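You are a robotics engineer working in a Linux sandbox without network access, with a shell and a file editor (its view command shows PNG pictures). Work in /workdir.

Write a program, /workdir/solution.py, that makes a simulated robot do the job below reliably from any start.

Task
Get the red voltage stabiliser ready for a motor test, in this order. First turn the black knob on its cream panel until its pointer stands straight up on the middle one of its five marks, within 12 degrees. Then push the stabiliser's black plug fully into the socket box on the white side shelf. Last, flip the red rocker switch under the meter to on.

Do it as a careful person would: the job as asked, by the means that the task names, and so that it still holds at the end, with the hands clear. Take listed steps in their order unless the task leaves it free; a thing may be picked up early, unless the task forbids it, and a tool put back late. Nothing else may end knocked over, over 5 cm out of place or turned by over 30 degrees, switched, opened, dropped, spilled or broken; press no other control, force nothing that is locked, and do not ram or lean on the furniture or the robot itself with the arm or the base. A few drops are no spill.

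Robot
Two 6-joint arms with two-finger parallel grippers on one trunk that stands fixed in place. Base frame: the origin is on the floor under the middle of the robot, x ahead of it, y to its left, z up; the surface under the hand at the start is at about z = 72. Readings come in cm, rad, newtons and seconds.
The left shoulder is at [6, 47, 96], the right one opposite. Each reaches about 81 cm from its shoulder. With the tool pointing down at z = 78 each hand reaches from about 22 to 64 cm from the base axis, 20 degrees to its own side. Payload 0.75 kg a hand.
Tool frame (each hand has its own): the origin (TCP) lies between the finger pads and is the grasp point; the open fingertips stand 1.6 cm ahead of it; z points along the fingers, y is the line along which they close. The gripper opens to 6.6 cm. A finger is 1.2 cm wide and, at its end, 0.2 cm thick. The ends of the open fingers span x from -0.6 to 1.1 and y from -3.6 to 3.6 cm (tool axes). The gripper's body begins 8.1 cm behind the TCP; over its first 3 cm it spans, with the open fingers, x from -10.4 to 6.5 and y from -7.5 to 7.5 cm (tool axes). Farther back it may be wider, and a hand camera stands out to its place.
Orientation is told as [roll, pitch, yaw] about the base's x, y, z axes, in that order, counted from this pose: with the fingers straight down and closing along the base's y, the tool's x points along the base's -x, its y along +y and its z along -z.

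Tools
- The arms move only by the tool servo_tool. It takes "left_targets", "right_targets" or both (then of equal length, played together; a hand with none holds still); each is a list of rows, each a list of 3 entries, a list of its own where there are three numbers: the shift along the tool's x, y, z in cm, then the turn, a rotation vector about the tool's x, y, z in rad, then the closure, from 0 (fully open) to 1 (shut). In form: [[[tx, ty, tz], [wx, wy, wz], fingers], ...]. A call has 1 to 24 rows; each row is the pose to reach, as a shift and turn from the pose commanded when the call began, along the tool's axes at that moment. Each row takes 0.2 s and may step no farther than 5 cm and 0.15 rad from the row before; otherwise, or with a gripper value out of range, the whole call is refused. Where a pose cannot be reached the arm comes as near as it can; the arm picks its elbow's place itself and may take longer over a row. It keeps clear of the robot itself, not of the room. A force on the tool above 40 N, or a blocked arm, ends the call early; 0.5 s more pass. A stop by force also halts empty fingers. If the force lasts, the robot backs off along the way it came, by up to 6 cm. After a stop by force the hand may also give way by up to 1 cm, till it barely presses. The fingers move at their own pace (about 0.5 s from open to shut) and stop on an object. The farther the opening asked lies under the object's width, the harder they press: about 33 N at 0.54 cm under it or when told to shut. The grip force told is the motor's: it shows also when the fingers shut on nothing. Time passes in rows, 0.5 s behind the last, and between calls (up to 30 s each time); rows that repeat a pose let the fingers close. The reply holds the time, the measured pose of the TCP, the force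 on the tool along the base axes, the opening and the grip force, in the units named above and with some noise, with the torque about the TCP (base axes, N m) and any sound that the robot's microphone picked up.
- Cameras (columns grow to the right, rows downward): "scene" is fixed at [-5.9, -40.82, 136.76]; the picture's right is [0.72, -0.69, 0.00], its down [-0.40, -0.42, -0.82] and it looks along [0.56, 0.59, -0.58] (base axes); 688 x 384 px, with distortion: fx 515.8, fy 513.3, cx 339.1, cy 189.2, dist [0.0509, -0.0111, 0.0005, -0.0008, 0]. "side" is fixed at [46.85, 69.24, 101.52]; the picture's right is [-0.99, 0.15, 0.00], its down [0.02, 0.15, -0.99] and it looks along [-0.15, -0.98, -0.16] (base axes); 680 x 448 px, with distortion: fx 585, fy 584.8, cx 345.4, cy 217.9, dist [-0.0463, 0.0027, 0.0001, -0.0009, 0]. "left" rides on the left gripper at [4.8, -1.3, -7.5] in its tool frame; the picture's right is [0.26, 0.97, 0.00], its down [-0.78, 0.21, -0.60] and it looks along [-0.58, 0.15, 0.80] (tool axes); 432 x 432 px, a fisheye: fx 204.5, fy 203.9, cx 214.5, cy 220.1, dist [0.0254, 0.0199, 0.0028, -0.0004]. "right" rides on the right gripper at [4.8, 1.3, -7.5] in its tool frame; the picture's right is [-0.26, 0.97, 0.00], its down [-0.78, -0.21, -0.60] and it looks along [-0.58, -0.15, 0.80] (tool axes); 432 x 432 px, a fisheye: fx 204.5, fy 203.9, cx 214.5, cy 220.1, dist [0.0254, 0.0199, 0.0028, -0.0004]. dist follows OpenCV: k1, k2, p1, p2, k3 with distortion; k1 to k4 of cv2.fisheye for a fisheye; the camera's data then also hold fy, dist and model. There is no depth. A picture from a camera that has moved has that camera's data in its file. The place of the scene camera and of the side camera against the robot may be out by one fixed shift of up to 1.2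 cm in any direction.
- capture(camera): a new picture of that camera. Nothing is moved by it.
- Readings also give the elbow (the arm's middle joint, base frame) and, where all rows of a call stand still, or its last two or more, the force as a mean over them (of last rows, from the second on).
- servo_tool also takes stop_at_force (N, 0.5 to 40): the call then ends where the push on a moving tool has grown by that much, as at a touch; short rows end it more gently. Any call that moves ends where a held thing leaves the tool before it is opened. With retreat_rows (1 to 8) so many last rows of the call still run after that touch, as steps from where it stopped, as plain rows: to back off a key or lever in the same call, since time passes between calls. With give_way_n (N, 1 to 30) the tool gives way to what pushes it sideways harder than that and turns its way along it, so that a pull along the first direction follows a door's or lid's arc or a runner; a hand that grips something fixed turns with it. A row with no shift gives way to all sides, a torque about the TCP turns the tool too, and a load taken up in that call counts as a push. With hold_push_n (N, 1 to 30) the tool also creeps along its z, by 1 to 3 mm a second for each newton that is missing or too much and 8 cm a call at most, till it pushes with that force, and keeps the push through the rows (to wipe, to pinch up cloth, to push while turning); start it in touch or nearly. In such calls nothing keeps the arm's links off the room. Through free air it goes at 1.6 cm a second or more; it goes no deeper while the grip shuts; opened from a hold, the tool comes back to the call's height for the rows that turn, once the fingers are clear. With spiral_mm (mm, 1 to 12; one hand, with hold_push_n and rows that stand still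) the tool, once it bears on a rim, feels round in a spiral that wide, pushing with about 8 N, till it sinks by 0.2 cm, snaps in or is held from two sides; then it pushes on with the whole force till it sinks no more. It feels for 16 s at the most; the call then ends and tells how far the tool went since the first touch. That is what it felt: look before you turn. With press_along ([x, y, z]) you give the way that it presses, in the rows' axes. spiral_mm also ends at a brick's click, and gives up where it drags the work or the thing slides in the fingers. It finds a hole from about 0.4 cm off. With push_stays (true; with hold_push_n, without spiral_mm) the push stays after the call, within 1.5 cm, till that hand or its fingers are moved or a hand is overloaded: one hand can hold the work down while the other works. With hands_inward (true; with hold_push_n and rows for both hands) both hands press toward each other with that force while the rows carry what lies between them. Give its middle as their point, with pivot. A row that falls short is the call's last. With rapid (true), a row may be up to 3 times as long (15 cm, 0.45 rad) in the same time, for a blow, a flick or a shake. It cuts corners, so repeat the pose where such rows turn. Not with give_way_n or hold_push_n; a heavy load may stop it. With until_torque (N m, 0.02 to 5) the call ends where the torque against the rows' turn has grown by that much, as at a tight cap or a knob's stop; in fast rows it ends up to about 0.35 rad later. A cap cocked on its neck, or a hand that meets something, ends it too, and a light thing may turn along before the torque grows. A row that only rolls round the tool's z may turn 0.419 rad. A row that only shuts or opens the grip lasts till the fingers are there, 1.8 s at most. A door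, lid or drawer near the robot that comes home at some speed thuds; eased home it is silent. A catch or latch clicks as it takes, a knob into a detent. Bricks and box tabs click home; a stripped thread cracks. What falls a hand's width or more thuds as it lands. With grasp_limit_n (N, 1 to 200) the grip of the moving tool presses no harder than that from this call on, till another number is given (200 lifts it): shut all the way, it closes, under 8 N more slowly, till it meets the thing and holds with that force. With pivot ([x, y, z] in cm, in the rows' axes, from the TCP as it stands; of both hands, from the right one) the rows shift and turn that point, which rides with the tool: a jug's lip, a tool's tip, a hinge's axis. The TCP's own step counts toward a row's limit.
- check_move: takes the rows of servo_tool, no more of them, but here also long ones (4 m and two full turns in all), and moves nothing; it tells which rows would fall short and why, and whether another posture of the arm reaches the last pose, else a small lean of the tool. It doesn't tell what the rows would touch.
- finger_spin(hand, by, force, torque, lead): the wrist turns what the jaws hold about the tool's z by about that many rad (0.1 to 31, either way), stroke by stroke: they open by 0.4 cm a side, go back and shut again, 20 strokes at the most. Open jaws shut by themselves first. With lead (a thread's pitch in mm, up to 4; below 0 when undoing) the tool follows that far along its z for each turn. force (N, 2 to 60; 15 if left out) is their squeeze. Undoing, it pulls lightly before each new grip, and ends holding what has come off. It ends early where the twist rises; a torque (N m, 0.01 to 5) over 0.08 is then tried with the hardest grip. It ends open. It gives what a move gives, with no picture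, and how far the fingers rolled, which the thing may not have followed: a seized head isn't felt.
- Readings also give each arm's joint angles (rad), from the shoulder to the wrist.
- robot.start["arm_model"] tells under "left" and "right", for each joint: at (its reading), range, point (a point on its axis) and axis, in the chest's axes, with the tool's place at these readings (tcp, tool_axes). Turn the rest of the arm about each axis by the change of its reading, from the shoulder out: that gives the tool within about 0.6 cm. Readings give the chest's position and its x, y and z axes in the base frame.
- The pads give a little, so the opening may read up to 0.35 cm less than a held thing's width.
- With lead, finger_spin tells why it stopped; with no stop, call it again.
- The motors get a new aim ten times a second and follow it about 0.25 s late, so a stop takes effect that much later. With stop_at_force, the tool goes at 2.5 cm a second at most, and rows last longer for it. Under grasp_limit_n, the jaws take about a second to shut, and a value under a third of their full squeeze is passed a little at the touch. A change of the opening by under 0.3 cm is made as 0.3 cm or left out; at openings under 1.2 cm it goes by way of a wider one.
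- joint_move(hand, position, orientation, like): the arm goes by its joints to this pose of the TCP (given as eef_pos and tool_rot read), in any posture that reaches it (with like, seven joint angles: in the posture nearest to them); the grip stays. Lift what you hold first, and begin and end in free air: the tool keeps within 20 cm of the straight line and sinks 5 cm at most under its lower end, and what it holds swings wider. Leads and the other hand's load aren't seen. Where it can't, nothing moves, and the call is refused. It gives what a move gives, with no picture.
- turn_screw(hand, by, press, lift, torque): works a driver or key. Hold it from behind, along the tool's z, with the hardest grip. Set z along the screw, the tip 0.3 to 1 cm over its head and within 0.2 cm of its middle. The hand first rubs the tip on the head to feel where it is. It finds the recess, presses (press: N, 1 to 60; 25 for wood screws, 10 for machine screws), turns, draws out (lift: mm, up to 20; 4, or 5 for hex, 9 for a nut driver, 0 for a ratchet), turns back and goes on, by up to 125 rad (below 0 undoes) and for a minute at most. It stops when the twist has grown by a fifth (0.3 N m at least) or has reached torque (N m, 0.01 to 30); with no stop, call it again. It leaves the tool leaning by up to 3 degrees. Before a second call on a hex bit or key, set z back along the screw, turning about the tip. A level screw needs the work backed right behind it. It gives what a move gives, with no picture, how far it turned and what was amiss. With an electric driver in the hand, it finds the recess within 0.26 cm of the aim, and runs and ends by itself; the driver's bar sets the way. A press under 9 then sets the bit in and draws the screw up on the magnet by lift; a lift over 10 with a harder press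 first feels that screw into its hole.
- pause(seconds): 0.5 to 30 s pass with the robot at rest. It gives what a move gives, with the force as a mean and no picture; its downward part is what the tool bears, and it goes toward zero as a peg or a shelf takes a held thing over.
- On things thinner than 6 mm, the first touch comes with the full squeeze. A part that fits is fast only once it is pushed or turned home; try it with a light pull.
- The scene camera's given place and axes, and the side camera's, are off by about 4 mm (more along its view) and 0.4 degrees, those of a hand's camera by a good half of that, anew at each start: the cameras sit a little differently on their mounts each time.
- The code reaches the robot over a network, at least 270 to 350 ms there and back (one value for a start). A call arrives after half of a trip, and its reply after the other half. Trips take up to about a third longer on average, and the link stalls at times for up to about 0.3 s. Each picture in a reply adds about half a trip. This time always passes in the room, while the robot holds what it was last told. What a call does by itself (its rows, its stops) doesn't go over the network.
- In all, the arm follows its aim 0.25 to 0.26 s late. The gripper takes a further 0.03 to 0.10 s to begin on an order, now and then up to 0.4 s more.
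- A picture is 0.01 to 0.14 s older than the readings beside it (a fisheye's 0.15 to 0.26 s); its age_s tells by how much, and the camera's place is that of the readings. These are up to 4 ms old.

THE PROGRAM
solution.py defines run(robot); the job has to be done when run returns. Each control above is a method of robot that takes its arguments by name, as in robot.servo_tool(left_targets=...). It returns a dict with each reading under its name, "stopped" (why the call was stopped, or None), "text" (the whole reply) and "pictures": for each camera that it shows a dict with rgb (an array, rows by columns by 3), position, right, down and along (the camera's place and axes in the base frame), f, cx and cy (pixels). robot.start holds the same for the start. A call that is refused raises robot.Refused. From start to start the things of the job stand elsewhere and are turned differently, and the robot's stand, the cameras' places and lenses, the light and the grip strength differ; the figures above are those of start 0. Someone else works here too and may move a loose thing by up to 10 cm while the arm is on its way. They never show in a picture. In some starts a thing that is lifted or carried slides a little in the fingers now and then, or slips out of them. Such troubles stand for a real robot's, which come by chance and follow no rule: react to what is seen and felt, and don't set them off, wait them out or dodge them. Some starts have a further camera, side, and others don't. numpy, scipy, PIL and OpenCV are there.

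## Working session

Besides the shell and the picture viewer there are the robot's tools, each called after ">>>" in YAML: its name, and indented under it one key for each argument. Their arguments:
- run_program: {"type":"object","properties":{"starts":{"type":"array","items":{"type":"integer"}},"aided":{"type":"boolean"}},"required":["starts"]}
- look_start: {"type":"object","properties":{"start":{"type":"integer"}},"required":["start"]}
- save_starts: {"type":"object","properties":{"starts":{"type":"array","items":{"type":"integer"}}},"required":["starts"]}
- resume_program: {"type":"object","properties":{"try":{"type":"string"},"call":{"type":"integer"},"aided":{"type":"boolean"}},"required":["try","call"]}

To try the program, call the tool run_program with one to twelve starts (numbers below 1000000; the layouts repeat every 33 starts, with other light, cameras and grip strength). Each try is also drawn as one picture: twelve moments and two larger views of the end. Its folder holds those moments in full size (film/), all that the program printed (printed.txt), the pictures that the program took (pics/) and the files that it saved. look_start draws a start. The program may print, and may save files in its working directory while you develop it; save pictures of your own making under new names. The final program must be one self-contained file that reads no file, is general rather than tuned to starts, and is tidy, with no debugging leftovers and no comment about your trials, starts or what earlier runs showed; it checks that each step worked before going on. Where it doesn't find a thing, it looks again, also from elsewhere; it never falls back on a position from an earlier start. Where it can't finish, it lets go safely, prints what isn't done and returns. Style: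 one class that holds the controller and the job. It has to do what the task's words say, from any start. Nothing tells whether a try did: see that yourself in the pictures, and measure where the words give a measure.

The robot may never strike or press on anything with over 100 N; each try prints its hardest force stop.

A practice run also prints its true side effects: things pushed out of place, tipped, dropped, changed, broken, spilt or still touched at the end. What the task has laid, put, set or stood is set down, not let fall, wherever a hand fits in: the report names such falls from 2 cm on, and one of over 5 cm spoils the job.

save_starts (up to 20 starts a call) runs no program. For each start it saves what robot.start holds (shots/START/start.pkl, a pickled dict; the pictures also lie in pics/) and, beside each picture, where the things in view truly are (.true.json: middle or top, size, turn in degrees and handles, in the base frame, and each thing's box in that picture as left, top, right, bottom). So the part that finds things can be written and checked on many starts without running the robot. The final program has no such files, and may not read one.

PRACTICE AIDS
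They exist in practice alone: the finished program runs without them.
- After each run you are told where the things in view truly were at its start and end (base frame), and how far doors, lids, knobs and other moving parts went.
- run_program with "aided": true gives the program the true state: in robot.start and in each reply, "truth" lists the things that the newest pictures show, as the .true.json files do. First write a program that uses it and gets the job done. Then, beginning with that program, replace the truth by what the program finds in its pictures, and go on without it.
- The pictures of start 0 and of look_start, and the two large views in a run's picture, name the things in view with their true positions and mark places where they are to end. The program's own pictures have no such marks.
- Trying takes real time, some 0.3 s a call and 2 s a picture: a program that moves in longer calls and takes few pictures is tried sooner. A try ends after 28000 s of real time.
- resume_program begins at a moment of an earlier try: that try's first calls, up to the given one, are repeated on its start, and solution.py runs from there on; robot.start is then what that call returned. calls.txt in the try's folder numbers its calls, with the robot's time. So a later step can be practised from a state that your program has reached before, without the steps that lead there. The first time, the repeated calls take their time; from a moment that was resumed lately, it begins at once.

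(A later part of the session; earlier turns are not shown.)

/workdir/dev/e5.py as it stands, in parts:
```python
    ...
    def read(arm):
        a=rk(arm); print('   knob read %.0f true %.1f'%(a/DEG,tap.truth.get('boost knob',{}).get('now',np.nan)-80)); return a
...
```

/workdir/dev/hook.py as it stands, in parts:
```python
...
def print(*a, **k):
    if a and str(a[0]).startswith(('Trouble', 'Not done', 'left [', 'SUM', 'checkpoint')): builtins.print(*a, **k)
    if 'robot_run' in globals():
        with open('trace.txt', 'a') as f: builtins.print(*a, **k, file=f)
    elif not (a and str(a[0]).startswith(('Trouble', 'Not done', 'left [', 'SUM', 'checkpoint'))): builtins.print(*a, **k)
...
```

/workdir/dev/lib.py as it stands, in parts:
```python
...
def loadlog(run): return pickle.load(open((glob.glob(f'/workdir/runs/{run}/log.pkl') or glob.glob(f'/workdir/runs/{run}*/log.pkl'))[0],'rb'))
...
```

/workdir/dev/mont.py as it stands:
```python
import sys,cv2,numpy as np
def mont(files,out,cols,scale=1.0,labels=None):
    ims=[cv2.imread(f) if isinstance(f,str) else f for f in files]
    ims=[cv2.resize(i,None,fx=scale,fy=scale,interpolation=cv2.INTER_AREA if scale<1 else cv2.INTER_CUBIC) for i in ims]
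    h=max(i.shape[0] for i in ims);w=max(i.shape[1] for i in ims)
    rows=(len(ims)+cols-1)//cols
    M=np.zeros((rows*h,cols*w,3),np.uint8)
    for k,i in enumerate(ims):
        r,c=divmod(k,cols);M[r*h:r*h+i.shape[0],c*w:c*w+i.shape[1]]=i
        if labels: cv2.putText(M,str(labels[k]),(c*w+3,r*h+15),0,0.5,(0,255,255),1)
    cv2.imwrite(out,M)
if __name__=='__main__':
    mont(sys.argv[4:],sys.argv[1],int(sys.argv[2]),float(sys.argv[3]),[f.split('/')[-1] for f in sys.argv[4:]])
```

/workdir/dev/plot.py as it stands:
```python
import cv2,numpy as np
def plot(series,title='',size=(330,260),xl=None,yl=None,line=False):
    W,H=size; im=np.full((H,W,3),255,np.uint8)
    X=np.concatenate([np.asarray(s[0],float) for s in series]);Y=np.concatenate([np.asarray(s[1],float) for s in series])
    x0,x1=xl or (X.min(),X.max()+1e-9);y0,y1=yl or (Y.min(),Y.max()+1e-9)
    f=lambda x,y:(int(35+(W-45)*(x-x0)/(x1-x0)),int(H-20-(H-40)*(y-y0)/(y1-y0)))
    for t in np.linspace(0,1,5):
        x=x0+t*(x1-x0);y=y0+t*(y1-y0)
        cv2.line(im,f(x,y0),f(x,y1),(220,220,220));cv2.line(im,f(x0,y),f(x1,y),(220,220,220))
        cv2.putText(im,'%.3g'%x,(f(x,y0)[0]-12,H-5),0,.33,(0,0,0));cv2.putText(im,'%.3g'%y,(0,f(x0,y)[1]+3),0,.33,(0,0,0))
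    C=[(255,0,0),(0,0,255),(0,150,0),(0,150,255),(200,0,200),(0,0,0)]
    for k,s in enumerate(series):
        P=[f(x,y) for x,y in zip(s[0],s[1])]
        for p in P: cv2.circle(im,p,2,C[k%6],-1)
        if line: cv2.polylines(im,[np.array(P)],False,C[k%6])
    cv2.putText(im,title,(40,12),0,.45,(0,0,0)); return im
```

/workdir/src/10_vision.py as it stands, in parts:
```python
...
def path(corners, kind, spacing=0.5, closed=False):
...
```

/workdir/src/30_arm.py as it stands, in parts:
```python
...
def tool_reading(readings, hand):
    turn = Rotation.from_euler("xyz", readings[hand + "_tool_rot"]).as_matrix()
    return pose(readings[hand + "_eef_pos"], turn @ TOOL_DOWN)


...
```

>>> run_program:
  starts: [49,54,45,29,7]
  aided: true

```text
start 49: the program ran to its end; ended at 107 s after 50 calls; force stops 0; side effects: none; picture: runs/024_start49/film.png
truly, at the start (base frame, cm): boost knob middle [40.5, -16.1, 79.6], turned to 0.0 degrees (shut 0.0, open 160.0); stabiliser plug middle [36.0, 7.2, 74.0], turned 144.0 degrees; socket middle [53.7, 9.9, 72.5], turned 45.0 degrees; stabiliser switch middle [48.4, -7.6, 75.6], turned to -12.0 degrees (shut -12.0, open 12.0); voltage stabiliser middle [55.1, -22.8, 80.6], turned 50.0 degrees; purple slot pick middle [40.9, -26.6, 73.0], turned 140.0 degrees; wooden tool handle middle [44.7, -32.6, 73.3], turned 146.0 degrees; bearing cup middle [38.4, -34.5, 72.8], turned 45.0 degrees; stabiliser cord middle [53.3, 8.6, 72.4]; insulation film square middle [21.7, -35.9, 72.0], its own corners [[23.1, -36.8, 72.0], [22.7, -34.5, 72.0], [20.3, -34.9, 72.0], [20.7, -37.2, 72.0]], 100% lying open; insulation film square middle [23.8, -39.1, 72.0], its own corners [[24.0, -40.8, 72.0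], [25.5, -39.0, 72.0], [23.7, -37.5, 72.0], [22.2, -39.2, 72.0]], 100% lying open; capacitor with a cream lead middle [52.2, -37.6, 73.5], turned 146.0 degrees; insulation film square middle [19.2, -38.4, 72.0], its own corners [[20.2, -39.7, 72.0], [20.5, -37.4, 72.0], [18.1, -37.1, 72.0], [17.8, -39.4, 72.0]], 100% lying open; gas lighter middle [50.2, -42.7, 72.6], turned 7.0 degrees; insulation film square middle [21.3, -41.7, 72.0], its own corners [[20.9, -43.3, 72.0], [22.9, -42.1, 72.0], [21.6, -40.0, 72.0], [19.7, -41.2, 72.0]], 100% lying open; green wire offcut middle [46.4, -46.2, 72.1], turned 45.0 degrees
truly, at the end (base frame, cm): boost knob middle [40.5, -16.1, 79.6], turned to 0.0 degrees (shut 0.0, open 160.0); stabiliser plug middle [53.1, 10.6, 73.9], turned -135.0 degrees; socket middle [53.7, 9.9, 72.5], turned 45.0 degrees; stabiliser switch middle [48.4, -7.6, 75.6], turned to -12.0 degrees (shut -12.0, open 12.0); insulation film square middle [23.8, -39.1, 72.0], its own corners [[24.0, -40.8, 72.0], [25.5, -39.0, 72.0], [23.7, -37.5, 72.0], [22.2, -39.2, 72.0]], 100% lying open; insulation film square middle [21.7, -35.9, 72.0], its own corners [[23.1, -36.8, 72.0], [22.7, -34.5, 72.0], [20.3, -34.9, 72.0], [20.7, -37.2, 72.0]], 100% lying open; insulation film square middle [21.3, -41.7, 72.0], its own corners [[20.9, -43.3, 72.0], [22.9, -42.1, 72.0], [21.6, -40.0, 72.0], [19.7, -41.2, 72.0]], 100% lying open; insulation film square middle [19.2, -38.4, 72.0], its own corners [[20.2, -39.7, 72.0], [20.5, -37.4, 72.0], [18.1, -37.1, 72.0], [17.8, -39.4, 72.0]], 100% lying open; bearing cup middle [38.4, -34.5, 72.8], turned 45.0 degrees; insulation film square middle [18.7, -44.2, 72.0], its own corners [[17.9, -45.7, 72.0], [20.2, -45.1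, 72.0], [19.5, -42.7, 72.0], [17.3, -43.3, 72.0]], 100% lying open; insulation film square middle [16.6, -40.9, 72.0], its own corners [[17.2, -42.5, 72.0], [18.2, -40.4, 72.0], [16.0, -39.4, 72.0], [15.0, -41.5, 72.0]], 100% lying open; ball bearing middle [14.1, -45.7, 72.5], turned 45.0 degrees; small motor rotor middle [41.4, -47.9, 74.0], turned 107.0 degrees; wooden tool handle middle [44.7, -32.6, 73.3], turned 146.0 degrees; purple slot pick middle [40.9, -26.6, 73.0], turned 140.0 degrees; ball bearing middle [12.0, -49.5, 72.5], turned 45.0 degrees
truly, parts that move: boost knob turns from 0 (shut) to 160 (open) degrees: 0 at the start, 0 to 0 on the way, 0 at the end; stabiliser switch turns from -12 (shut) to 12 (open) degrees: -12 at the start, -12 to -12 on the way, -12 at the end; voltmeter needle turns from 0 (shut) to 90 (open) degrees: -0 at the start, -0 to -0 on the way, -0 at the end
SUM {'turn_knob': 0, 'find_plug': 1, 'confirm_plug': 1, 'restand_plug': 0, 'take_plug': 1, 'push_plug': 1, 'press_rocker': 0}

start 54: the program ran to its end; ended at 143 s after 82 calls; force stops 2, the hardest at 40 N; side effects: none; picture: runs/024_start54/film.png
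truly, at the start (base frame, cm): boost knob middle [44.1, -19.7, 79.6], turned to 0.0 degrees (shut 0.0, open 160.0); stabiliser plug middle [29.0, -2.7, 74.1], turned -5.0 degrees; socket middle [57.3, 6.4, 72.5], turned 45.0 degrees; stabiliser switch middle [51.9, -11.1, 75.6], turned to -12.0 degrees (shut -12.0, open 12.0); voltage stabiliser middle [58.6, -26.3, 80.6], turned 50.0 degrees; purple slot pick middle [44.4, -30.1, 73.0], turned 140.0 degrees; wooden tool handle middle [48.3, -36.2, 73.3], turned 146.0 degrees; bearing cup middle [42.0, -38.0, 72.8], turned 45.0 degrees; stabiliser cord middle [45.3, -0.4, 74.5]; steel pin middle [45.1, -44.0, 72.1], turned 45.0 degrees; capacitor with a cream lead middle [55.7, -41.1, 73.5], turned 146.0 degrees; lighter button middle [50.0, -46.0, 72.6], slid to -0.0 (shut 0.0, open 0.4); gas lighter middle [53.7, -46.2, 72.6], turned 7.0 degrees; binding string middle [62.7, -43.0, 72.1]; sandpaper piece middle [54.9, -48.2, 72.0], its own corners [[53.1, -48.9, 72.0], [56.7, -48.8, 72.0], [56.6, -47.5, 72.0], [53.1, -47.7, 72.0]], 100% lying open; green wire offcut middle [50.0, -49.8, 72.1], turned 45.0 degrees
truly, at the end (base frame, cm): boost knob middle [44.1, -19.7, 79.6], turned to 0.0 degrees (shut 0.0, open 160.0); stabiliser plug middle [57.9, 5.7, 73.9], turned 44.0 degrees; socket middle [57.3, 6.4, 72.5], turned 45.0 degrees; stabiliser switch middle [51.9, -11.1, 75.6], turned to -12.0 degrees (shut -12.0, open 12.0); insulation film square middle [25.2, -39.4, 72.0], its own corners [[26.6, -40.3, 72.0], [26.2, -38.0, 72.0], [23.9, -38.5, 72.0], [24.3, -40.7, 72.0]], 100% lying open; insulation film square middle [27.4, -42.6, 72.0], its own corners [[27.5, -44.3, 72.0], [29.0, -42.6, 72.0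], [27.2, -41.0, 72.0], [25.7, -42.7, 72.0]], 100% lying open; insulation film square middle [22.7, -41.9, 72.0], its own corners [[23.7, -43.2, 72.0], [24.0, -40.9, 72.0], [21.6, -40.6, 72.0], [21.4, -42.9, 72.0]], 100% lying open; insulation film square middle [24.8, -45.2, 72.0], its own corners [[24.5, -46.8, 72.0], [26.4, -45.6, 72.0], [25.2, -43.6, 72.0], [23.2, -44.8, 72.0]], 100% lying open; insulation film square middle [20.2, -44.5, 72.0], its own corners [[20.8, -46.0, 72.0], [21.7, -43.9, 72.0], [19.5, -42.9, 72.0], [18.6, -45.0, 72.0]], 100% lying open; insulation film square middle [22.3, -47.7, 72.0], its own corners [[21.5, -49.2, 72.0], [23.7, -48.6, 72.0], [23.1, -46.3, 72.0], [20.9, -46.9, 72.0]], 100% lying open; bearing cup middle [42.0, -38.0, 72.8], turned 45.0 degrees; ball bearing middle [17.7, -49.2, 72.5], turned 45.0 degrees; ball bearing middle [15.6, -53.0, 72.5], turned 45.0 degrees; purple slot pick middle [44.4, -30.1, 73.0], turned 140.0 degrees; wooden tool handle middle [48.3, -36.2, 73.3], turned 146.0 degrees; small motor rotor middle [44.9, -51.4, 74.0], turned 107.0 degrees
truly, parts that move: boost knob turns from 0 (shut) to 160 (open) degrees: 0 at the start, 0 to 0 on the way, 0 at the end; stabiliser switch turns from -12 (shut) to 12 (open) degrees: -12 at the start, -12 to -12 on the way, -12 at the end; lighter button slides from 0 (shut) to 4 (open) mm: -0 at the start, -0 to -0 on the way, -0 at the end; voltmeter needle turns from 0 (shut) to 90 (open) degrees: -0 at the start, -0 to -0 on the way, -0 at the end
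SUM {'turn_knob': 0, 'find_plug': 1, 'confirm_plug': 1, 'restand_plug': 0, 'take_plug': 1, 'push_plug': 2, 'press_rocker': 0}

start 45: the program ran to its end; ended at 148 s after 86 calls; force stops 1, the hardest at 40 N; side effects: none; picture: runs/024_start45/film.png
truly, at the start (base frame, cm): boost knob middle [40.5, -16.1, 79.6], turned to 0.0 degrees (shut 0.0, open 160.0); stabiliser plug middle [31.3, -2.5, 74.0], turned -158.0 degrees; socket middle [53.7, 9.9, 72.5], turned 45.0 degrees; stabiliser switch middle [48.4, -7.6, 75.6], turned to -12.0 degrees (shut -12.0, open 12.0); voltage stabiliser middle [55.1, -22.8, 80.6], turned 50.0 degrees; purple slot pick middle [40.9, -26.6, 73.0], turned 140.0 degrees; wooden tool handle middle [44.7, -32.6, 73.3], turned 146.0 degrees; bearing cup middle [38.4, -34.5, 72.8], turned 45.0 degrees; stabiliser cord middle [46.2, 7.4, 73.3]; steel pin middle [41.5, -40.5, 72.1], turned 45.0 degrees; insulation film square middle [21.7, -35.9, 72.0], its own corners [[23.1, -36.8, 72.0], [22.7, -34.5, 72.0], [20.3, -34.9, 72.0], [20.7, -37.2, 72.0]], 100% lying open; insulation film square middle [23.8, -39.1, 72.0], its own corners [[24.0, -40.8, 72.0], [25.5, -39.0, 72.0], [23.7, -37.5, 72.0], [22.2, -39.2, 72.0]], 100% lying open; insulation film square middle [19.2, -38.4, 72.0], its own corners [[20.2, -39.7, 72.0], [20.5, -37.4, 72.0], [18.1, -37.1, 72.0], [17.8, -39.4, 72.0]], 100% lying open; insulation film square middle [21.3, -41.7, 72.0], its own corners [[20.9, -43.3, 72.0], [22.9, -42.1, 72.0], [21.6, -40.0, 72.0], [19.7, -41.2, 72.0]], 100% lying open; small motor rotor middle [41.4, -47.9, 74.0], turned 107.0 degrees; insulation film square middle [16.6, -40.9, 72.0], its own corners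 [[17.2, -42.5, 72.0], [18.2, -40.4, 72.0], [16.0, -39.4, 72.0], [15.0, -41.5, 72.0]], 100% lying open
truly, at the end (base frame, cm): boost knob middle [40.5, -16.1, 79.6], turned to 0.0 degrees (shut 0.0, open 160.0); stabiliser plug middle [53.1, 10.5, 73.9], turned -134.0 degrees; socket middle [53.7, 9.9, 72.5], turned 45.0 degrees; stabiliser switch middle [48.4, -7.6, 75.6], turned to -12.0 degrees (shut -12.0, open 12.0); insulation film square middle [23.8, -39.1, 72.0], its own corners [[24.0, -40.8, 72.0], [25.5, -39.0, 72.0], [23.7, -37.5, 72.0], [22.2, -39.2, 72.0]], 100% lying open; insulation film square middle [21.7, -35.9, 72.0], its own corners [[23.1, -36.8, 72.0], [22.7, -34.5, 72.0], [20.3, -34.9, 72.0], [20.7, -37.2, 72.0]], 100% lying open; insulation film square middle [21.3, -41.7, 72.0], its own corners [[20.9, -43.3, 72.0], [22.9, -42.1, 72.0], [21.6, -40.0, 72.0], [19.7, -41.2, 72.0]], 100% lying open; insulation film square middle [19.2, -38.4, 72.0], its own corners [[20.2, -39.7, 72.0], [20.5, -37.4, 72.0], [18.1, -37.1, 72.0], [17.8, -39.4, 72.0]], 100% lying open; insulation film square middle [18.7, -44.2, 72.0], its own corners [[17.9, -45.7, 72.0], [20.2, -45.1, 72.0], [19.5, -42.7, 72.0], [17.3, -43.3, 72.0]], 100% lying open; bearing cup middle [38.4, -34.5, 72.8], turned 45.0 degrees; insulation film square middle [16.6, -40.9, 72.0], its own corners [[17.2, -42.5, 72.0], [18.2, -40.4, 72.0], [16.0, -39.4, 72.0], [15.0, -41.5, 72.0]], 100% lying open; ball bearing middle [14.1, -45.7, 72.5], turned 45.0 degrees; small motor rotor middle [41.4, -47.9, 74.0], turned 107.0 degrees; wooden tool handle middle [44.7, -32.6, 73.3], turned 146.0 degrees; purple slot pick middle [40.9, -26.6, 73.0], turned 140.0 degrees; ball bearing middle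 [12.0, -49.5, 72.5], turned 45.0 degrees
truly, parts that move: boost knob turns from 0 (shut) to 160 (open) degrees: 0 at the start, 0 to 0 on the way, 0 at the end; stabiliser switch turns from -12 (shut) to 12 (open) degrees: -12 at the start, -12 to -12 on the way, -12 at the end; voltmeter needle turns from 0 (shut) to 90 (open) degrees: -0 at the start, -0 to -0 on the way, -0 at the end
SUM {'turn_knob': 0, 'find_plug': 1, 'confirm_plug': 1, 'restand_plug': 0, 'take_plug': 1, 'push_plug': 2, 'press_rocker': 0}

start 29: the program ran to its end; ended at 103 s after 51 calls; force stops 0; side effects: none; picture: runs/024_start29/film.png
truly, at the start (base frame, cm): boost knob middle [40.5, -16.1, 79.6], turned to 0.0 degrees (shut 0.0, open 160.0); stabiliser plug middle [33.6, -11.6, 74.0], turned -103.0 degrees; socket middle [53.7, 9.9, 72.5], turned 45.0 degrees; stabiliser switch middle [48.4, -7.6, 75.6], turned to -12.0 degrees (shut -12.0, open 12.0); stabiliser cord middle [36.7, 3.8, 72.3]; voltmeter needle middle [47.6, -8.1, 82.3], turned to -0.0 degrees (shut 0.0, open 90.0); voltage stabiliser middle [55.1, -22.8, 80.6], turned 50.0 degrees; purple slot pick middle [40.9, -26.6, 73.0], turned 140.0 degrees; wooden tool handle middle [44.7, -32.6, 73.3], turned 146.0 degrees; bearing cup middle [38.4, -34.5, 72.8], turned 45.0 degrees; insulation film square middle [21.7, -35.9, 72.0], its own corners [[23.1, -36.8, 72.0], [22.7, -34.5, 72.0], [20.3, -34.9, 72.0], [20.7, -37.2, 72.0]], 100% lying open; insulation film square middle [23.8, -39.1, 72.0], its own corners [[24.0, -40.8, 72.0], [25.5, -39.0, 72.0], [23.7, -37.5, 72.0], [22.2, -39.2, 72.0]], 100% lying open; capacitor with a cream lead middle [52.2, -37.6, 73.5], turned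 146.0 degrees; gas lighter middle [50.2, -42.7, 72.6], turned 7.0 degrees; insulation film square middle [19.2, -38.4, 72.0], its own corners [[20.2, -39.7, 72.0], [20.5, -37.4, 72.0], [18.1, -37.1, 72.0], [17.8, -39.4, 72.0]], 100% lying open; insulation film square middle [21.3, -41.7, 72.0], its own corners [[20.9, -43.3, 72.0], [22.9, -42.1, 72.0], [21.6, -40.0, 72.0], [19.7, -41.2, 72.0]], 100% lying open
truly, at the end (base frame, cm): boost knob middle [40.5, -16.1, 79.6], turned to 0.0 degrees (shut 0.0, open 160.0); stabiliser plug middle [53.1, 10.6, 73.9], turned -136.0 degrees; socket middle [53.7, 9.9, 72.5], turned 45.0 degrees; stabiliser switch middle [48.4, -7.6, 75.6], turned to -12.0 degrees (shut -12.0, open 12.0); insulation film square middle [23.8, -39.1, 72.0], its own corners [[24.0, -40.8, 72.0], [25.5, -39.0, 72.0], [23.7, -37.5, 72.0], [22.2, -39.2, 72.0]], 100% lying open; insulation film square middle [21.7, -35.9, 72.0], its own corners [[23.1, -36.8, 72.0], [22.7, -34.5, 72.0], [20.3, -34.9, 72.0], [20.7, -37.2, 72.0]], 100% lying open; insulation film square middle [21.3, -41.7, 72.0], its own corners [[20.9, -43.3, 72.0], [22.9, -42.1, 72.0], [21.6, -40.0, 72.0], [19.7, -41.2, 72.0]], 100% lying open; insulation film square middle [19.2, -38.4, 72.0], its own corners [[20.2, -39.7, 72.0], [20.5, -37.4, 72.0], [18.1, -37.1, 72.0], [17.8, -39.4, 72.0]], 100% lying open; bearing cup middle [38.4, -34.5, 72.8], turned 45.0 degrees; insulation film square middle [18.7, -44.2, 72.0], its own corners [[17.9, -45.7, 72.0], [20.2, -45.1, 72.0], [19.5, -42.7, 72.0], [17.3, -43.3, 72.0]], 100% lying open; insulation film square middle [16.6, -40.9, 72.0], its own corners [[17.2, -42.5, 72.0], [18.2, -40.4, 72.0], [16.0, -39.4, 72.0], [15.0, -41.5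, 72.0]], 100% lying open; ball bearing middle [14.1, -45.7, 72.5], turned 45.0 degrees; small motor rotor middle [41.4, -47.9, 74.0], turned 107.0 degrees; wooden tool handle middle [44.7, -32.6, 73.3], turned 146.0 degrees; purple slot pick middle [40.9, -26.6, 73.0], turned 140.0 degrees; gas lighter middle [50.2, -42.7, 72.6], turned 7.0 degrees
truly, parts that move: boost knob turns from 0 (shut) to 160 (open) degrees: 0 at the start, 0 to 0 on the way, 0 at the end; stabiliser switch turns from -12 (shut) to 12 (open) degrees: -12 at the start, -12 to -12 on the way, -12 at the end; voltmeter needle turns from 0 (shut) to 90 (open) degrees: -0 at the start, -0 to -0 on the way, -0 at the end
SUM {'turn_knob': 0, 'find_plug': 1, 'confirm_plug': 1, 'restand_plug': 0, 'take_plug': 1, 'push_plug': 1, 'press_rocker': 0}

start 7: the program ran to its end; ended at 134 s after 78 calls; force stops 0; side effects: none; picture: runs/024_start7/film.png
truly, at the start (base frame, cm): boost knob middle [40.5, -16.1, 79.6], turned to 0.0 degrees (shut 0.0, open 160.0); stabiliser plug middle [30.1, -2.0, 74.0], turned 148.0 degrees; socket middle [53.7, 9.9, 72.5], turned 45.0 degrees; stabiliser switch middle [48.4, -7.6, 75.6], turned to -12.0 degrees (shut -12.0, open 12.0); voltage stabiliser middle [55.1, -22.8, 80.6], turned 50.0 degrees; purple slot pick middle [40.9, -26.6, 73.0], turned 140.0 degrees; bearing cup middle [38.4, -34.5, 72.8], turned 45.0 degrees; wooden tool handle middle [44.7, -32.6, 73.3], turned 146.0 degrees; stabiliser cord middle [48.3, 7.1, 73.0]; steel pin middle [41.5, -40.5, 72.1], turned 45.0 degrees; insulation film square middle [21.7, -35.9, 72.0], its own corners [[23.1, -36.8, 72.0], [22.7, -34.5, 72.0], [20.3, -34.9, 72.0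], [20.7, -37.2, 72.0]], 100% lying open; insulation film square middle [23.8, -39.1, 72.0], its own corners [[24.0, -40.8, 72.0], [25.5, -39.0, 72.0], [23.7, -37.5, 72.0], [22.2, -39.2, 72.0]], 100% lying open; insulation film square middle [19.2, -38.4, 72.0], its own corners [[20.2, -39.7, 72.0], [20.5, -37.4, 72.0], [18.1, -37.1, 72.0], [17.8, -39.4, 72.0]], 100% lying open; capacitor with a cream lead middle [52.2, -37.6, 73.5], turned 146.0 degrees; insulation film square middle [21.3, -41.7, 72.0], its own corners [[20.9, -43.3, 72.0], [22.9, -42.1, 72.0], [21.6, -40.0, 72.0], [19.7, -41.2, 72.0]], 100% lying open; gas lighter middle [50.2, -42.7, 72.6], turned 7.0 degrees
truly, at the end (base frame, cm): boost knob middle [40.5, -16.1, 79.6], turned to 0.0 degrees (shut 0.0, open 160.0); stabiliser plug middle [53.1, 10.6, 73.9], turned -135.0 degrees; socket middle [53.7, 9.9, 72.5], turned 45.0 degrees; stabiliser switch middle [48.4, -7.6, 75.6], turned to -12.0 degrees (shut -12.0, open 12.0); insulation film square middle [23.8, -39.1, 72.0], its own corners [[24.0, -40.8, 72.0], [25.5, -39.0, 72.0], [23.7, -37.5, 72.0], [22.2, -39.2, 72.0]], 100% lying open; insulation film square middle [21.7, -35.9, 72.0], its own corners [[23.1, -36.8, 72.0], [22.7, -34.5, 72.0], [20.3, -34.9, 72.0], [20.7, -37.2, 72.0]], 100% lying open; insulation film square middle [21.3, -41.7, 72.0], its own corners [[20.9, -43.3, 72.0], [22.9, -42.1, 72.0], [21.6, -40.0, 72.0], [19.7, -41.2, 72.0]], 100% lying open; insulation film square middle [19.2, -38.4, 72.0], its own corners [[20.2, -39.7, 72.0], [20.5, -37.4, 72.0], [18.1, -37.1, 72.0], [17.8, -39.4, 72.0]], 100% lying open; bearing cup middle [38.4, -34.5, 72.8], turned 45.0 degrees; insulation film square middle [18.7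, -44.2, 72.0], its own corners [[17.9, -45.7, 72.0], [20.2, -45.1, 72.0], [19.5, -42.7, 72.0], [17.3, -43.3, 72.0]], 100% lying open; insulation film square middle [16.6, -40.9, 72.0], its own corners [[17.2, -42.5, 72.0], [18.2, -40.4, 72.0], [16.0, -39.4, 72.0], [15.0, -41.5, 72.0]], 100% lying open; ball bearing middle [14.1, -45.7, 72.5], turned 45.0 degrees; small motor rotor middle [41.4, -47.9, 74.0], turned 107.0 degrees; wooden tool handle middle [44.7, -32.6, 73.3], turned 146.0 degrees; purple slot pick middle [40.9, -26.6, 73.0], turned 140.0 degrees; ball bearing middle [12.0, -49.5, 72.5], turned 45.0 degrees
truly, parts that move: boost knob turns from 0 (shut) to 160 (open) degrees: 0 at the start, 0 to 0 on the way, 0 at the end; stabiliser switch turns from -12 (shut) to 12 (open) degrees: -12 at the start, -12 to -12 on the way, -12 at the end; voltmeter needle turns from 0 (shut) to 90 (open) degrees: -0 at the start, -0 to -0 on the way, -0 at the end
SUM {'turn_knob': 0, 'find_plug': 1, 'confirm_plug': 1, 'restand_plug': 0, 'take_plug': 1, 'push_plug': 2, 'press_rocker': 0}
```

```bash
cd /workdir && for s in 49 54 45 29 7; do echo == $s; grep -E "est|push_plug|stopped" runs/024_start$s/trace.txt | cut -c1-170; done
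```

```text
== 49
   est [ 0.07 -0.15  3.57] [0.1 0.  0.3] true [0.07 0.22 3.55] yaw 0.0 tilt 3 F [-15.8, 10.9, 4.4] [] q [-0.3   0.3   0.41]
> push_plug left call 35
   est [-0.01 -0.05  2.78] [ 0.  -0.2  0.2] true [0.   0.29 2.75] yaw 0.0 tilt 3 F [-14.6, 8.9, 6.8] [] q [-0.33  0.29  0.43]
   est [-0.07 -0.07  1.73] [ 0.  -0.2  0.5] true [-0.09  0.22  1.65] yaw 1.0 tilt 3 F [-14.2, 8.6, 6.1] [] q [-0.34  0.27  0.45]
   est [0.01 0.04 1.8 ] [ 0.1 -0.4  0.4] true [0.   0.29 1.75] yaw 0.0 tilt 3 F [-8.9, 4.4, -1.0] [] q [-0.35  0.28  0.45]
   est [-0.05 -0.04  1.39] [-0.2 -0.2  0.2] true [-0.07  0.22  1.35] yaw 0.0 tilt 3 F [-23.5, 18.0, 15.4] [] q [-0.35  0.27  0.45]
   est [-0.02  0.04  1.34] [ 0.1 -0.2 -0.3] true [-0.07  0.22  1.45] yaw 0.0 tilt 0 F [-22.5, 16.2, 18.7] ['snap'] q [-0.38  0.27  0.5 ]
SUM {'turn_knob': 0, 'find_plug': 1, 'confirm_plug': 1, 'restand_plug': 0, 'take_plug': 1, 'push_plug': 1, 'press_rocker': 0}
== 54
   est [-0.17  0.04  3.63] [-0.1  0.2  0. ] true [-0.12  0.01  3.65] yaw -1.0 tilt 1 F [-19.0, 11.9, 4.2] [] q [-0.22  0.45  0.32]
> push_plug left call 30
   est [-0.15 -0.17  2.88] [-0.2  0.1 -0.3] true [-0.19 -0.2   2.95] yaw -1.0 tilt 1 F [-16.0, 10.3, 6.6] [] q [-0.22  0.44  0.33]
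   est [-0.11  0.08  2.61] [ 0.1  0.5 -0.1] true [-0.05  0.08  2.65] yaw -1.0 tilt 1 F [16.9, -14.2, -9.3] [] q [-0.24  0.44  0.34]
   est [-0.17  0.01  2.78] [-0.   0.8 -0.1] true [-0.19 -0.06  2.85] yaw -1.0 tilt 2 F [0.5, -2.8, -7.2] [] q [-0.25  0.44  0.34]
   est [-0.09 -0.07  1.93] [-0.3  0.  -0.1] true [-0.12 -0.13  1.95] yaw -1.0 tilt 1 F [-13.4, 10.7, 6.0] [] q [-0.23  0.42  0.34]
   est [-0.19 -0.04  1.9 ] [-0.2  0.6 -0.1] true [-0.19 -0.06  1.95] yaw -1.0 tilt 1 F [7.0, -6.4, -1.7] [] q [-0.25  0.42  0.35]
   est [-0.14 -0.05  1.91] [-0.3  0.7 -0. ] true [-0.12  0.01  1.85] yaw -1.0 tilt 2 F [-4.9, 3.4, 3.1] [] q [-0.26  0.42  0.36]
   est [-0.15  0.02  1.75] [-0.   0.7 -0.1] true [-0.12  0.01  1.75] yaw -1.0 tilt 1 F [-9.3, 3.7, 4.4] [] q [-0.25  0.42  0.35]
   est [-0.05  0.1   1.72] [-0.   1.3 -0. ] true [-0.05  0.08  1.75] yaw -1.0 tilt 2 F [-4.9, 1.6, -1.6] [] q [-0.28  0.43  0.37]
   est [-0.12  0.04  1.81] [-0.1  1.5 -0.3] true [-0.19 -0.06  1.85] yaw -1.0 tilt 2 F [-3.1, 1.1, -1.5] [] q [-0.29  0.43  0.39]
   est [-0.32 -0.12  1.07] [-0.2  0.3 -0.6] true [-0.32 -0.2   1.15] yaw -2.0 tilt 1 F [-14.7, 11.5, 6.7] [] q [-0.25  0.41  0.36]
   est [-0.11 -0.24  0.93] [-0.6 -0.1 -0.2] true [-0.12 -0.27  0.95] yaw -1.0 tilt 1 F [3.5, -3.9, 5.1] [] q [-0.24  0.4   0.35]
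   est [-0.09 -0.2   0.82] [-0.6  0.   0.1] true [-0.12 -0.27  0.85] yaw -1.0 tilt 1 F [-14.0, 8.7, 6.9] [] q [-0.24  0.4   0.34]
   [call 55 servo_tool stopped: stopped in row 5 (left hand): the force on the tool passed its limit at 40 N (the readings are from after the stop); the commanded pose is
   [call 56 servo_tool stopped: stopped in row 3 (left hand): the force on the tool passed its limit at 40 N (the readings are from after the stop); the commanded pose is
   est [0.   0.02 3.74] [-1.3 -0.   0.5] true [-0.07 -0.06  3.75] yaw -0.0 tilt 2 F [-9.6, 7.3, 5.2] [] q [-0.24  0.43  0.33]
> push_plug left call 63
   est [-0.11  0.    2.76] [-0.  -0.1 -0.3] true [-0.12  0.01  2.75] yaw -1.0 tilt 1 F [-19.5, 12.0, 4.7] [] q [-0.23  0.45  0.34]
   est [-0.07 -0.19  1.9 ] [-0.2  0.2  0.1] true [-0.05 -0.2   1.95] yaw -1.0 tilt 1 F [-15.5, 9.7, 6.9] [] q [-0.24  0.44  0.34]
   est [ 0.02 -0.12  1.91] [-0.1 -0.   0.2] true [ 0.02 -0.13  1.95] yaw -1.0 tilt 1 F [15.6, -12.3, -10.0] [] q [-0.23  0.44  0.33]
   est [-0.05  0.01  1.73] [ 0.1 -0.  -0.1] true [-0.05 -0.06  1.75] yaw -1.0 tilt 1 F [6.5, -6.2, -2.8] [] q [-0.24  0.44  0.34]
   est [ 0.02 -0.1   1.38] [-0.2 -0.3 -0.3] true [-0.05 -0.06  1.45] yaw -1.0 tilt 1 F [-27.8, 18.9, 14.4] [] q [-0.24  0.43  0.35]
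   est [ 0.02 -0.12  1.37] [-0.2 -0.2 -0.4] true [ 0.02 -0.13  1.45] yaw -1.0 tilt 0 F [-24.3, 16.4, 17.7] [] q [-0.25  0.43  0.35]
   est [-0.   -0.21  1.34] [-0.5 -0.  -0.3] true [ 0.02 -0.13  1.45] yaw -1.0 tilt 1 F [-19.2, 14.2, 19.8] ['snap'] q [-0.25  0.43  0.36]
SUM {'turn_knob': 0, 'find_plug': 1, 'confirm_plug': 1, 'restand_plug': 0, 'take_plug': 1, 'push_plug': 2, 'press_rocker': 0}
== 45
   est [0.1  0.11 3.6 ] [ 0.  -1.1  0.7] true [0.05 0.08 3.85] yaw 1.0 tilt 3 F [15.0, -11.8, -8.1] [] q [-0.32  0.29  0.42]
> push_plug left call 36
   est [ 0.14 -0.09  2.73] [-0.1 -0.4  0. ] true [ 0.12 -0.13  2.95] yaw 1.0 tilt 2 F [2.8, -2.0, 5.1] [] q [-0.33  0.28  0.45]
   est [0.22 0.06 1.77] [-0.4 -0.6  0.2] true [0.19 0.08 2.05] yaw 1.0 tilt 2 F [-13.3, 9.6, 5.6] [] q [-0.34  0.27  0.45]
   est [0.14 0.05 1.74] [-0.4 -0.8  0.4] true [0.12 0.01 2.05] yaw 1.0 tilt 2 F [4.7, -4.6, -4.1] [] q [-0.34  0.27  0.45]
   est [-0.03  0.01  1.77] [-0.4 -1.4  1.1] true [-0.03  0.01  2.05] yaw 2.0 tilt 2 F [7.5, -7.9, -10.0] [] q [-0.35  0.27  0.45]
   est [0.01 0.12 1.25] [ 0.3 -0.3  0.1] true [-0.02  0.15  1.45] yaw 1.0 tilt 3 F [4.0, -1.8, 5.6] [] q [-0.37  0.24  0.49]
   est [-0.03  0.16  1.2 ] [ 0.4 -0.2  0. ] true [-0.02  0.15  1.45] yaw 1.0 tilt 3 F [-13.1, 9.3, 8.9] [] q [-0.38  0.24  0.5 ]
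   est [-0.04  0.29  1.12] [ 0.5 -0.3  0.2] true [-0.02  0.15  1.45] yaw 1.0 tilt 1 F [-19.7, 14.5, 15.0] [] q [-0.37  0.24  0.5 ]
   est [-0.03  0.38  1.04] [ 1.1 -0.5  0.4] true [-0.09  0.22  1.45] yaw 1.0 tilt 1 F [-4.2, 3.8, 16.4] [] q [-0.41  0.23  0.53]
   [call 53 servo_tool stopped: stopped in row 5 (left hand): the force on the tool passed its limit at 40 N (the readings are from after the stop); the commanded pose is
   est [ 0.05 -0.04  3.61] [0.9 0.2 0.3] true [-0.02  0.01  3.75] yaw 1.0 tilt 3 F [-1.1, -0.2, 4.7] [] q [-0.43  0.2   0.55]
> push_plug left call 63
   est [-0.02 -0.17  2.64] [-0.  -0.2 -0.1] true [-0.02 -0.13  2.85] yaw 1.0 tilt 3 F [-15.3, 8.0, 5.5] [] q [-0.47  0.21  0.58]
   est [-0.05  0.24  2.99] [ 0.8 -0.2  0.1] true [-0.02  0.29  3.15] yaw 1.0 tilt 3 F [-3.4, 1.4, -0.1] [] q [-0.48  0.2   0.59]
   est [-0.02  0.32  3.08] [ 1.  -0.4  0.1] true [-0.09  0.36  3.25] yaw 1.0 tilt 3 F [7.9, -6.3, -2.8] [] q [-0.5   0.2   0.61]
   est [0.05 0.09 2.85] [ 0.8 -0.5 -0. ] true [-0.02  0.15  3.05] yaw 1.0 tilt 3 F [8.8, -6.0, -3.1] [] q [-0.52  0.2   0.63]
   est [-0.07  0.06  1.82] [0.5 0.2 0. ] true [-0.09  0.08  1.95] yaw 1.0 tilt 3 F [-15.7, 9.0, 5.4] [] q [-0.49  0.18  0.61]
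   est [0.01 0.17 1.24] [ 0.4 -0.1  0.2] true [-0.02  0.15  1.45] yaw 1.0 tilt 3 F [-15.3, 8.8, 11.5] [] q [-0.52  0.18  0.63]
   est [0.02 0.23 1.18] [ 0.8 -0.3  0.2] true [-0.02  0.15  1.45] yaw 1.0 tilt 1 F [-8.8, 6.0, 13.2] [] q [-0.57  0.17  0.68]
   est [0.   0.29 1.16] [ 0.8 -0.3  0.1] true [-0.09  0.22  1.45] yaw 1.0 tilt 0 F [-21.6, 11.7, 18.5] [] q [-0.57  0.17  0.68]
   est [0.01 0.37 1.09] [ 1.  -0.3 -0. ] true [-0.09  0.22  1.45] yaw 1.0 tilt 1 F [-26.2, 16.3, 23.8] ['snap'] q [-0.59  0.17  0.71]
SUM {'turn_knob': 0, 'find_plug': 1, 'confirm_plug': 1, 'restand_plug': 0, 'take_plug': 1, 'push_plug': 2, 'press_rocker': 0}
== 29
   est [0.01 0.08 3.68] [ 0.3 -0.5  0.5] true [-0.02  0.29  3.75] yaw 1.0 tilt 1 F [-15.2, 8.8, 5.0] [] q [-0.52  0.25  0.66]
> push_plug left call 30
   est [0.04 0.05 2.89] [ 0.1 -0.2  0.1] true [0.05 0.22 2.95] yaw 1.0 tilt 1 F [-9.8, 6.4, 7.1] [] q [-0.53  0.24  0.68]
   est [0.05 0.08 1.7 ] [-0.1 -0.3  0.2] true [0.05 0.22 1.75] yaw 1.0 tilt 0 F [-13.0, 7.8, 7.3] [] q [-0.56  0.23  0.71]
   est [0.11 0.03 1.72] [-0.3 -0.6  0.4] true [0.12 0.15 1.85] yaw 1.0 tilt 1 F [15.8, -9.4, -10.7] [] q [-0.55  0.24  0.7 ]
   est [ 0.13 -0.07  1.86] [-0.2 -0.8  0.6] true [0.12 0.15 1.95] yaw 1.0 tilt 1 F [6.4, -5.4, -9.1] [] q [-0.57  0.23  0.71]
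   est [0.   0.04 1.87] [ 0.  -0.9  1. ] true [-0.03  0.15  1.85] yaw 2.0 tilt 1 F [-13.4, 6.1, 6.5] [] q [-0.57  0.23  0.7 ]
   est [0.01 0.06 1.36] [ 0.2 -0.2  0.1] true [0.   0.15 1.45] yaw 0.0 tilt 0 F [-11.2, 7.6, 12.7] [] q [-0.6   0.22  0.76]
   est [0.01 0.12 1.32] [ 0.4 -0.3  0.1] true [-0.07  0.22  1.45] yaw 0.0 tilt 1 F [-17.8, 11.7, 18.1] [] q [-0.62  0.21  0.78]
   est [0.   0.23 1.25] [ 0.6 -0.4  0. ] true [-0.05  0.22  1.45] yaw -1.0 tilt 2 F [-21.5, 14.9, 22.5] ['snap'] q [-0.64  0.21  0.8 ]
SUM {'turn_knob': 0, 'find_plug': 1, 'confirm_plug': 1, 'restand_plug': 0, 'take_plug': 1, 'push_plug': 1, 'press_rocker': 0}
== 7
   est [ 0.04 -0.05  3.65] [-0.2 -0.6  0.2] true [0.07 0.36 3.65] yaw 0.0 tilt 2 F [-7.7, 5.5, -1.8] [] q [-0.34  0.3   0.45]
> push_plug left call 38
   est [0.22 0.31 3.16] [ 0.7 -0.4  0.2] true [0.28 0.58 3.15] yaw 0.0 tilt 3 F [-3.0, 3.7, 4.1] [] q [-0.36  0.28  0.47]
   est [0.07 0.08 2.94] [ 0.2 -0.6  0.9] true [0.12 0.43 2.85] yaw 1.0 tilt 3 F [3.1, -2.6, 1.9] [] q [-0.34  0.28  0.44]
   est [0.   0.21 1.88] [ 0.2 -0.4  0.7] true [0.05 0.5  1.85] yaw 1.0 tilt 3 F [-13.3, 10.0, 6.6] [] q [-0.36  0.26  0.46]
   est [0.07 0.04 1.72] [ 0.  -0.8  0.9] true [0.12 0.29 1.65] yaw 1.0 tilt 3 F [14.9, -10.2, -9.7] [] q [-0.37  0.26  0.47]
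   est [0.07 0.01 1.74] [-0.1 -0.8  1. ] true [0.12 0.29 1.75] yaw 1.0 tilt 3 F [14.4, -10.4, -10.0] [] q [-0.37  0.27  0.47]
   est [0.11 0.11 0.93] [ 0.3 -0.2  0.1] true [0.14 0.43 0.85] yaw 0.0 tilt 3 F [-12.7, 6.3, 6.8] [] q [-0.4   0.25  0.52]
   est [-0.04  0.21  0.9 ] [0.3 0.  0.4] true [0.07 0.51 0.85] yaw 0.0 tilt 3 F [-15.9, 9.8, 9.4] [] q [-0.37  0.24  0.49]
   est [-0.03  0.4   0.86] [ 0.9 -0.   0.2] true [0.   0.72 0.85] yaw 0.0 tilt 4 F [1.1, -2.3, 9.4] [] q [-0.42  0.23  0.53]
   est [-0.04  0.43  0.86] [ 1.   0.1 -0.2] true [0.   0.72 0.85] yaw 0.0 tilt 4 F [-9.3, 5.1, 14.3] [] q [-0.43  0.23  0.55]
   est [0.06 0.01 3.46] [ 1.9 -0.5 -0.2] true [0.14 0.29 3.45] yaw 0.0 tilt 2 F [-16.7, 10.3, 4.1] [] q [-0.31  0.3   0.43]
> push_plug left call 63
   est [-0.03  0.05  2.93] [ 0.2 -0.2  0.3] true [-0.02  0.29  2.95] yaw 1.0 tilt 1 F [-16.7, 11.2, 4.1] [] q [-0.24  0.33  0.35]
   est [0.06 0.03 1.99] [ 0.  -0.3  0.2] true [0.14 0.29 2.05] yaw 0.0 tilt 1 F [-13.3, 10.2, 5.8] [] q [-0.25  0.32  0.36]
   est [0.04 0.09 1.94] [ 0.2 -0.5  0.7] true [0.12 0.29 1.95] yaw 1.0 tilt 1 F [-9.9, 7.6, 5.7] [] q [-0.25  0.32  0.35]
   est [0.08 0.03 1.81] [ 0.  -0.7  0.6] true [0.12 0.29 1.85] yaw 1.0 tilt 0 F [-1.6, 0.4, 4.5] [] q [-0.26  0.32  0.36]
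   est [-0.    0.07  1.01] [-0.  -0.2  0.1] true [0.   0.29 1.05] yaw 0.0 tilt 0 F [-17.8, 12.5, 10.2] ['snap'] q [-0.26  0.31  0.38]
SUM {'turn_knob': 0, 'find_plug': 1, 'confirm_plug': 1, 'restand_plug': 0, 'take_plug': 1, 'push_plug': 2, 'press_rocker': 0}
```

```bash
cd /workdir && cat > dev/p2.py <<'EOF'
exec(open('dev/lib.py').read())
for d in sorted(glob.glob('runs/02[0-9]_start*')):
    if not any(os.path.basename(d).startswith(p) for p in sys.argv[1:]): continue
    L=loadlog(os.path.basename(d)); C=[l for l in L if 'call' in l]
    for k,l in enumerate(C):
        if l['rep'].get('stopped'):
            rows=l['kw'].get('left_targets') or l['kw'].get('right_targets'); 
            prev=[c for c in C[:k] if c['call']!='capture'][-1]['rep']; T=tool_reading(prev,'left')
            print(os.path.basename(d),k,'rows',len(rows),'world shift',(np.array([r[0] for r in rows])@T[:3,:3].T).round(1).tolist(),'|',l['rep']['stopped'][:20],l['rep']['stopped'][110:400])
EOF
python dev/p2.py 023 024 | cut -c1-420
```

```text
023_start42 123 rows 5 world shift [[-0.1, 0.1, 0.4], [0.1, -0.0, 0.1], [-0.1, -0.1, -0.3], [-0.1, -0.1, -0.3], [-0.1, -0.1, -0.3]] | stopped in row 4 (le stop); the commanded pose is now the measured one
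023_start45 63 rows 6 world shift [[0.6, -0.5, 3.4], [0.6, -0.4, 4.0], [0.5, -0.3, 4.6], [0.5, -0.3, 5.2], [0.5, -0.3, 5.2], [0.5, -0.3, 5.2]] | stopped in row 5 (le stop); the commanded pose is now the measured one
023_start47 74 rows 6 world shift [[0.3, -0.1, 2.6], [0.1, 0.0, 3.0], [0.0, 0.2, 3.4], [-0.2, 0.3, 3.8], [-0.2, 0.3, 3.8], [-0.2, 0.3, 3.8]] | stopped in row 5 (le stop); the commanded pose is now the measured one
023_start49 66 rows 6 world shift [[0.4, -0.3, 3.0], [0.4, -0.3, 3.6], [0.4, -0.3, 4.2], [0.4, -0.2, 4.8], [0.4, -0.2, 4.8], [0.4, -0.2, 4.8]] | stopped in row 5 (le stop); the commanded pose is now the measured one
023_start54 64 rows 6 world shift [[-0.1, -0.7, 2.9], [-0.1, -0.6, 3.5], [-0.2, -0.6, 4.1], [-0.2, -0.6, 4.8], [-0.2, -0.6, 4.8], [-0.2, -0.6, 4.8]] | stopped in row 5 (le stop); the commanded pose is now the measured one
023_start54 82 rows 4 world shift [[-0.0, -0.1, 0.2], [-0.0, -0.0, -0.3], [-0.0, -0.0, -0.3], [-0.0, -0.0, -0.3]] | stopped in row 3 (le stop); the commanded pose is now the measured one
023_start54 83 rows 5 world shift [[0.0, 0.2, -1.2], [0.0, 0.2, -1.7], [0.0, 0.3, -2.2], [0.0, 0.3, -2.2], [0.0, 0.3, -2.2]] | stopped in row 4 (le stop); the commanded pose is now the measured one
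024_start45 53 rows 6 world shift [[0.7, -0.5, 4.3], [0.7, -0.5, 4.9], [0.7, -0.5, 5.5], [0.7, -0.4, 6.1], [0.7, -0.4, 6.1], [0.7, -0.4, 6.1]] | stopped in row 5 (le stop); the commanded pose is now the measured one
024_start54 55 rows 6 world shift [[0.3, -0.7, 3.8], [0.2, -0.7, 4.4], [0.2, -0.7, 5.0], [0.2, -0.7, 5.7], [0.2, -0.7, 5.7], [0.2, -0.7, 5.7]] | stopped in row 5 (le stop); the commanded pose is now the measured one
024_start54 56 rows 7 world shift [[0.4, 0.0, 2.4], [0.4, 0.0, 3.0], [0.4, 0.0, 3.6], [0.4, 0.1, 4.2], [0.5, 0.1, 4.7], [0.5, 0.1, 4.7], [0.5, 0.1, 4.7]] | stopped in row 3 (le stop); the commanded pose is now the measured one
```

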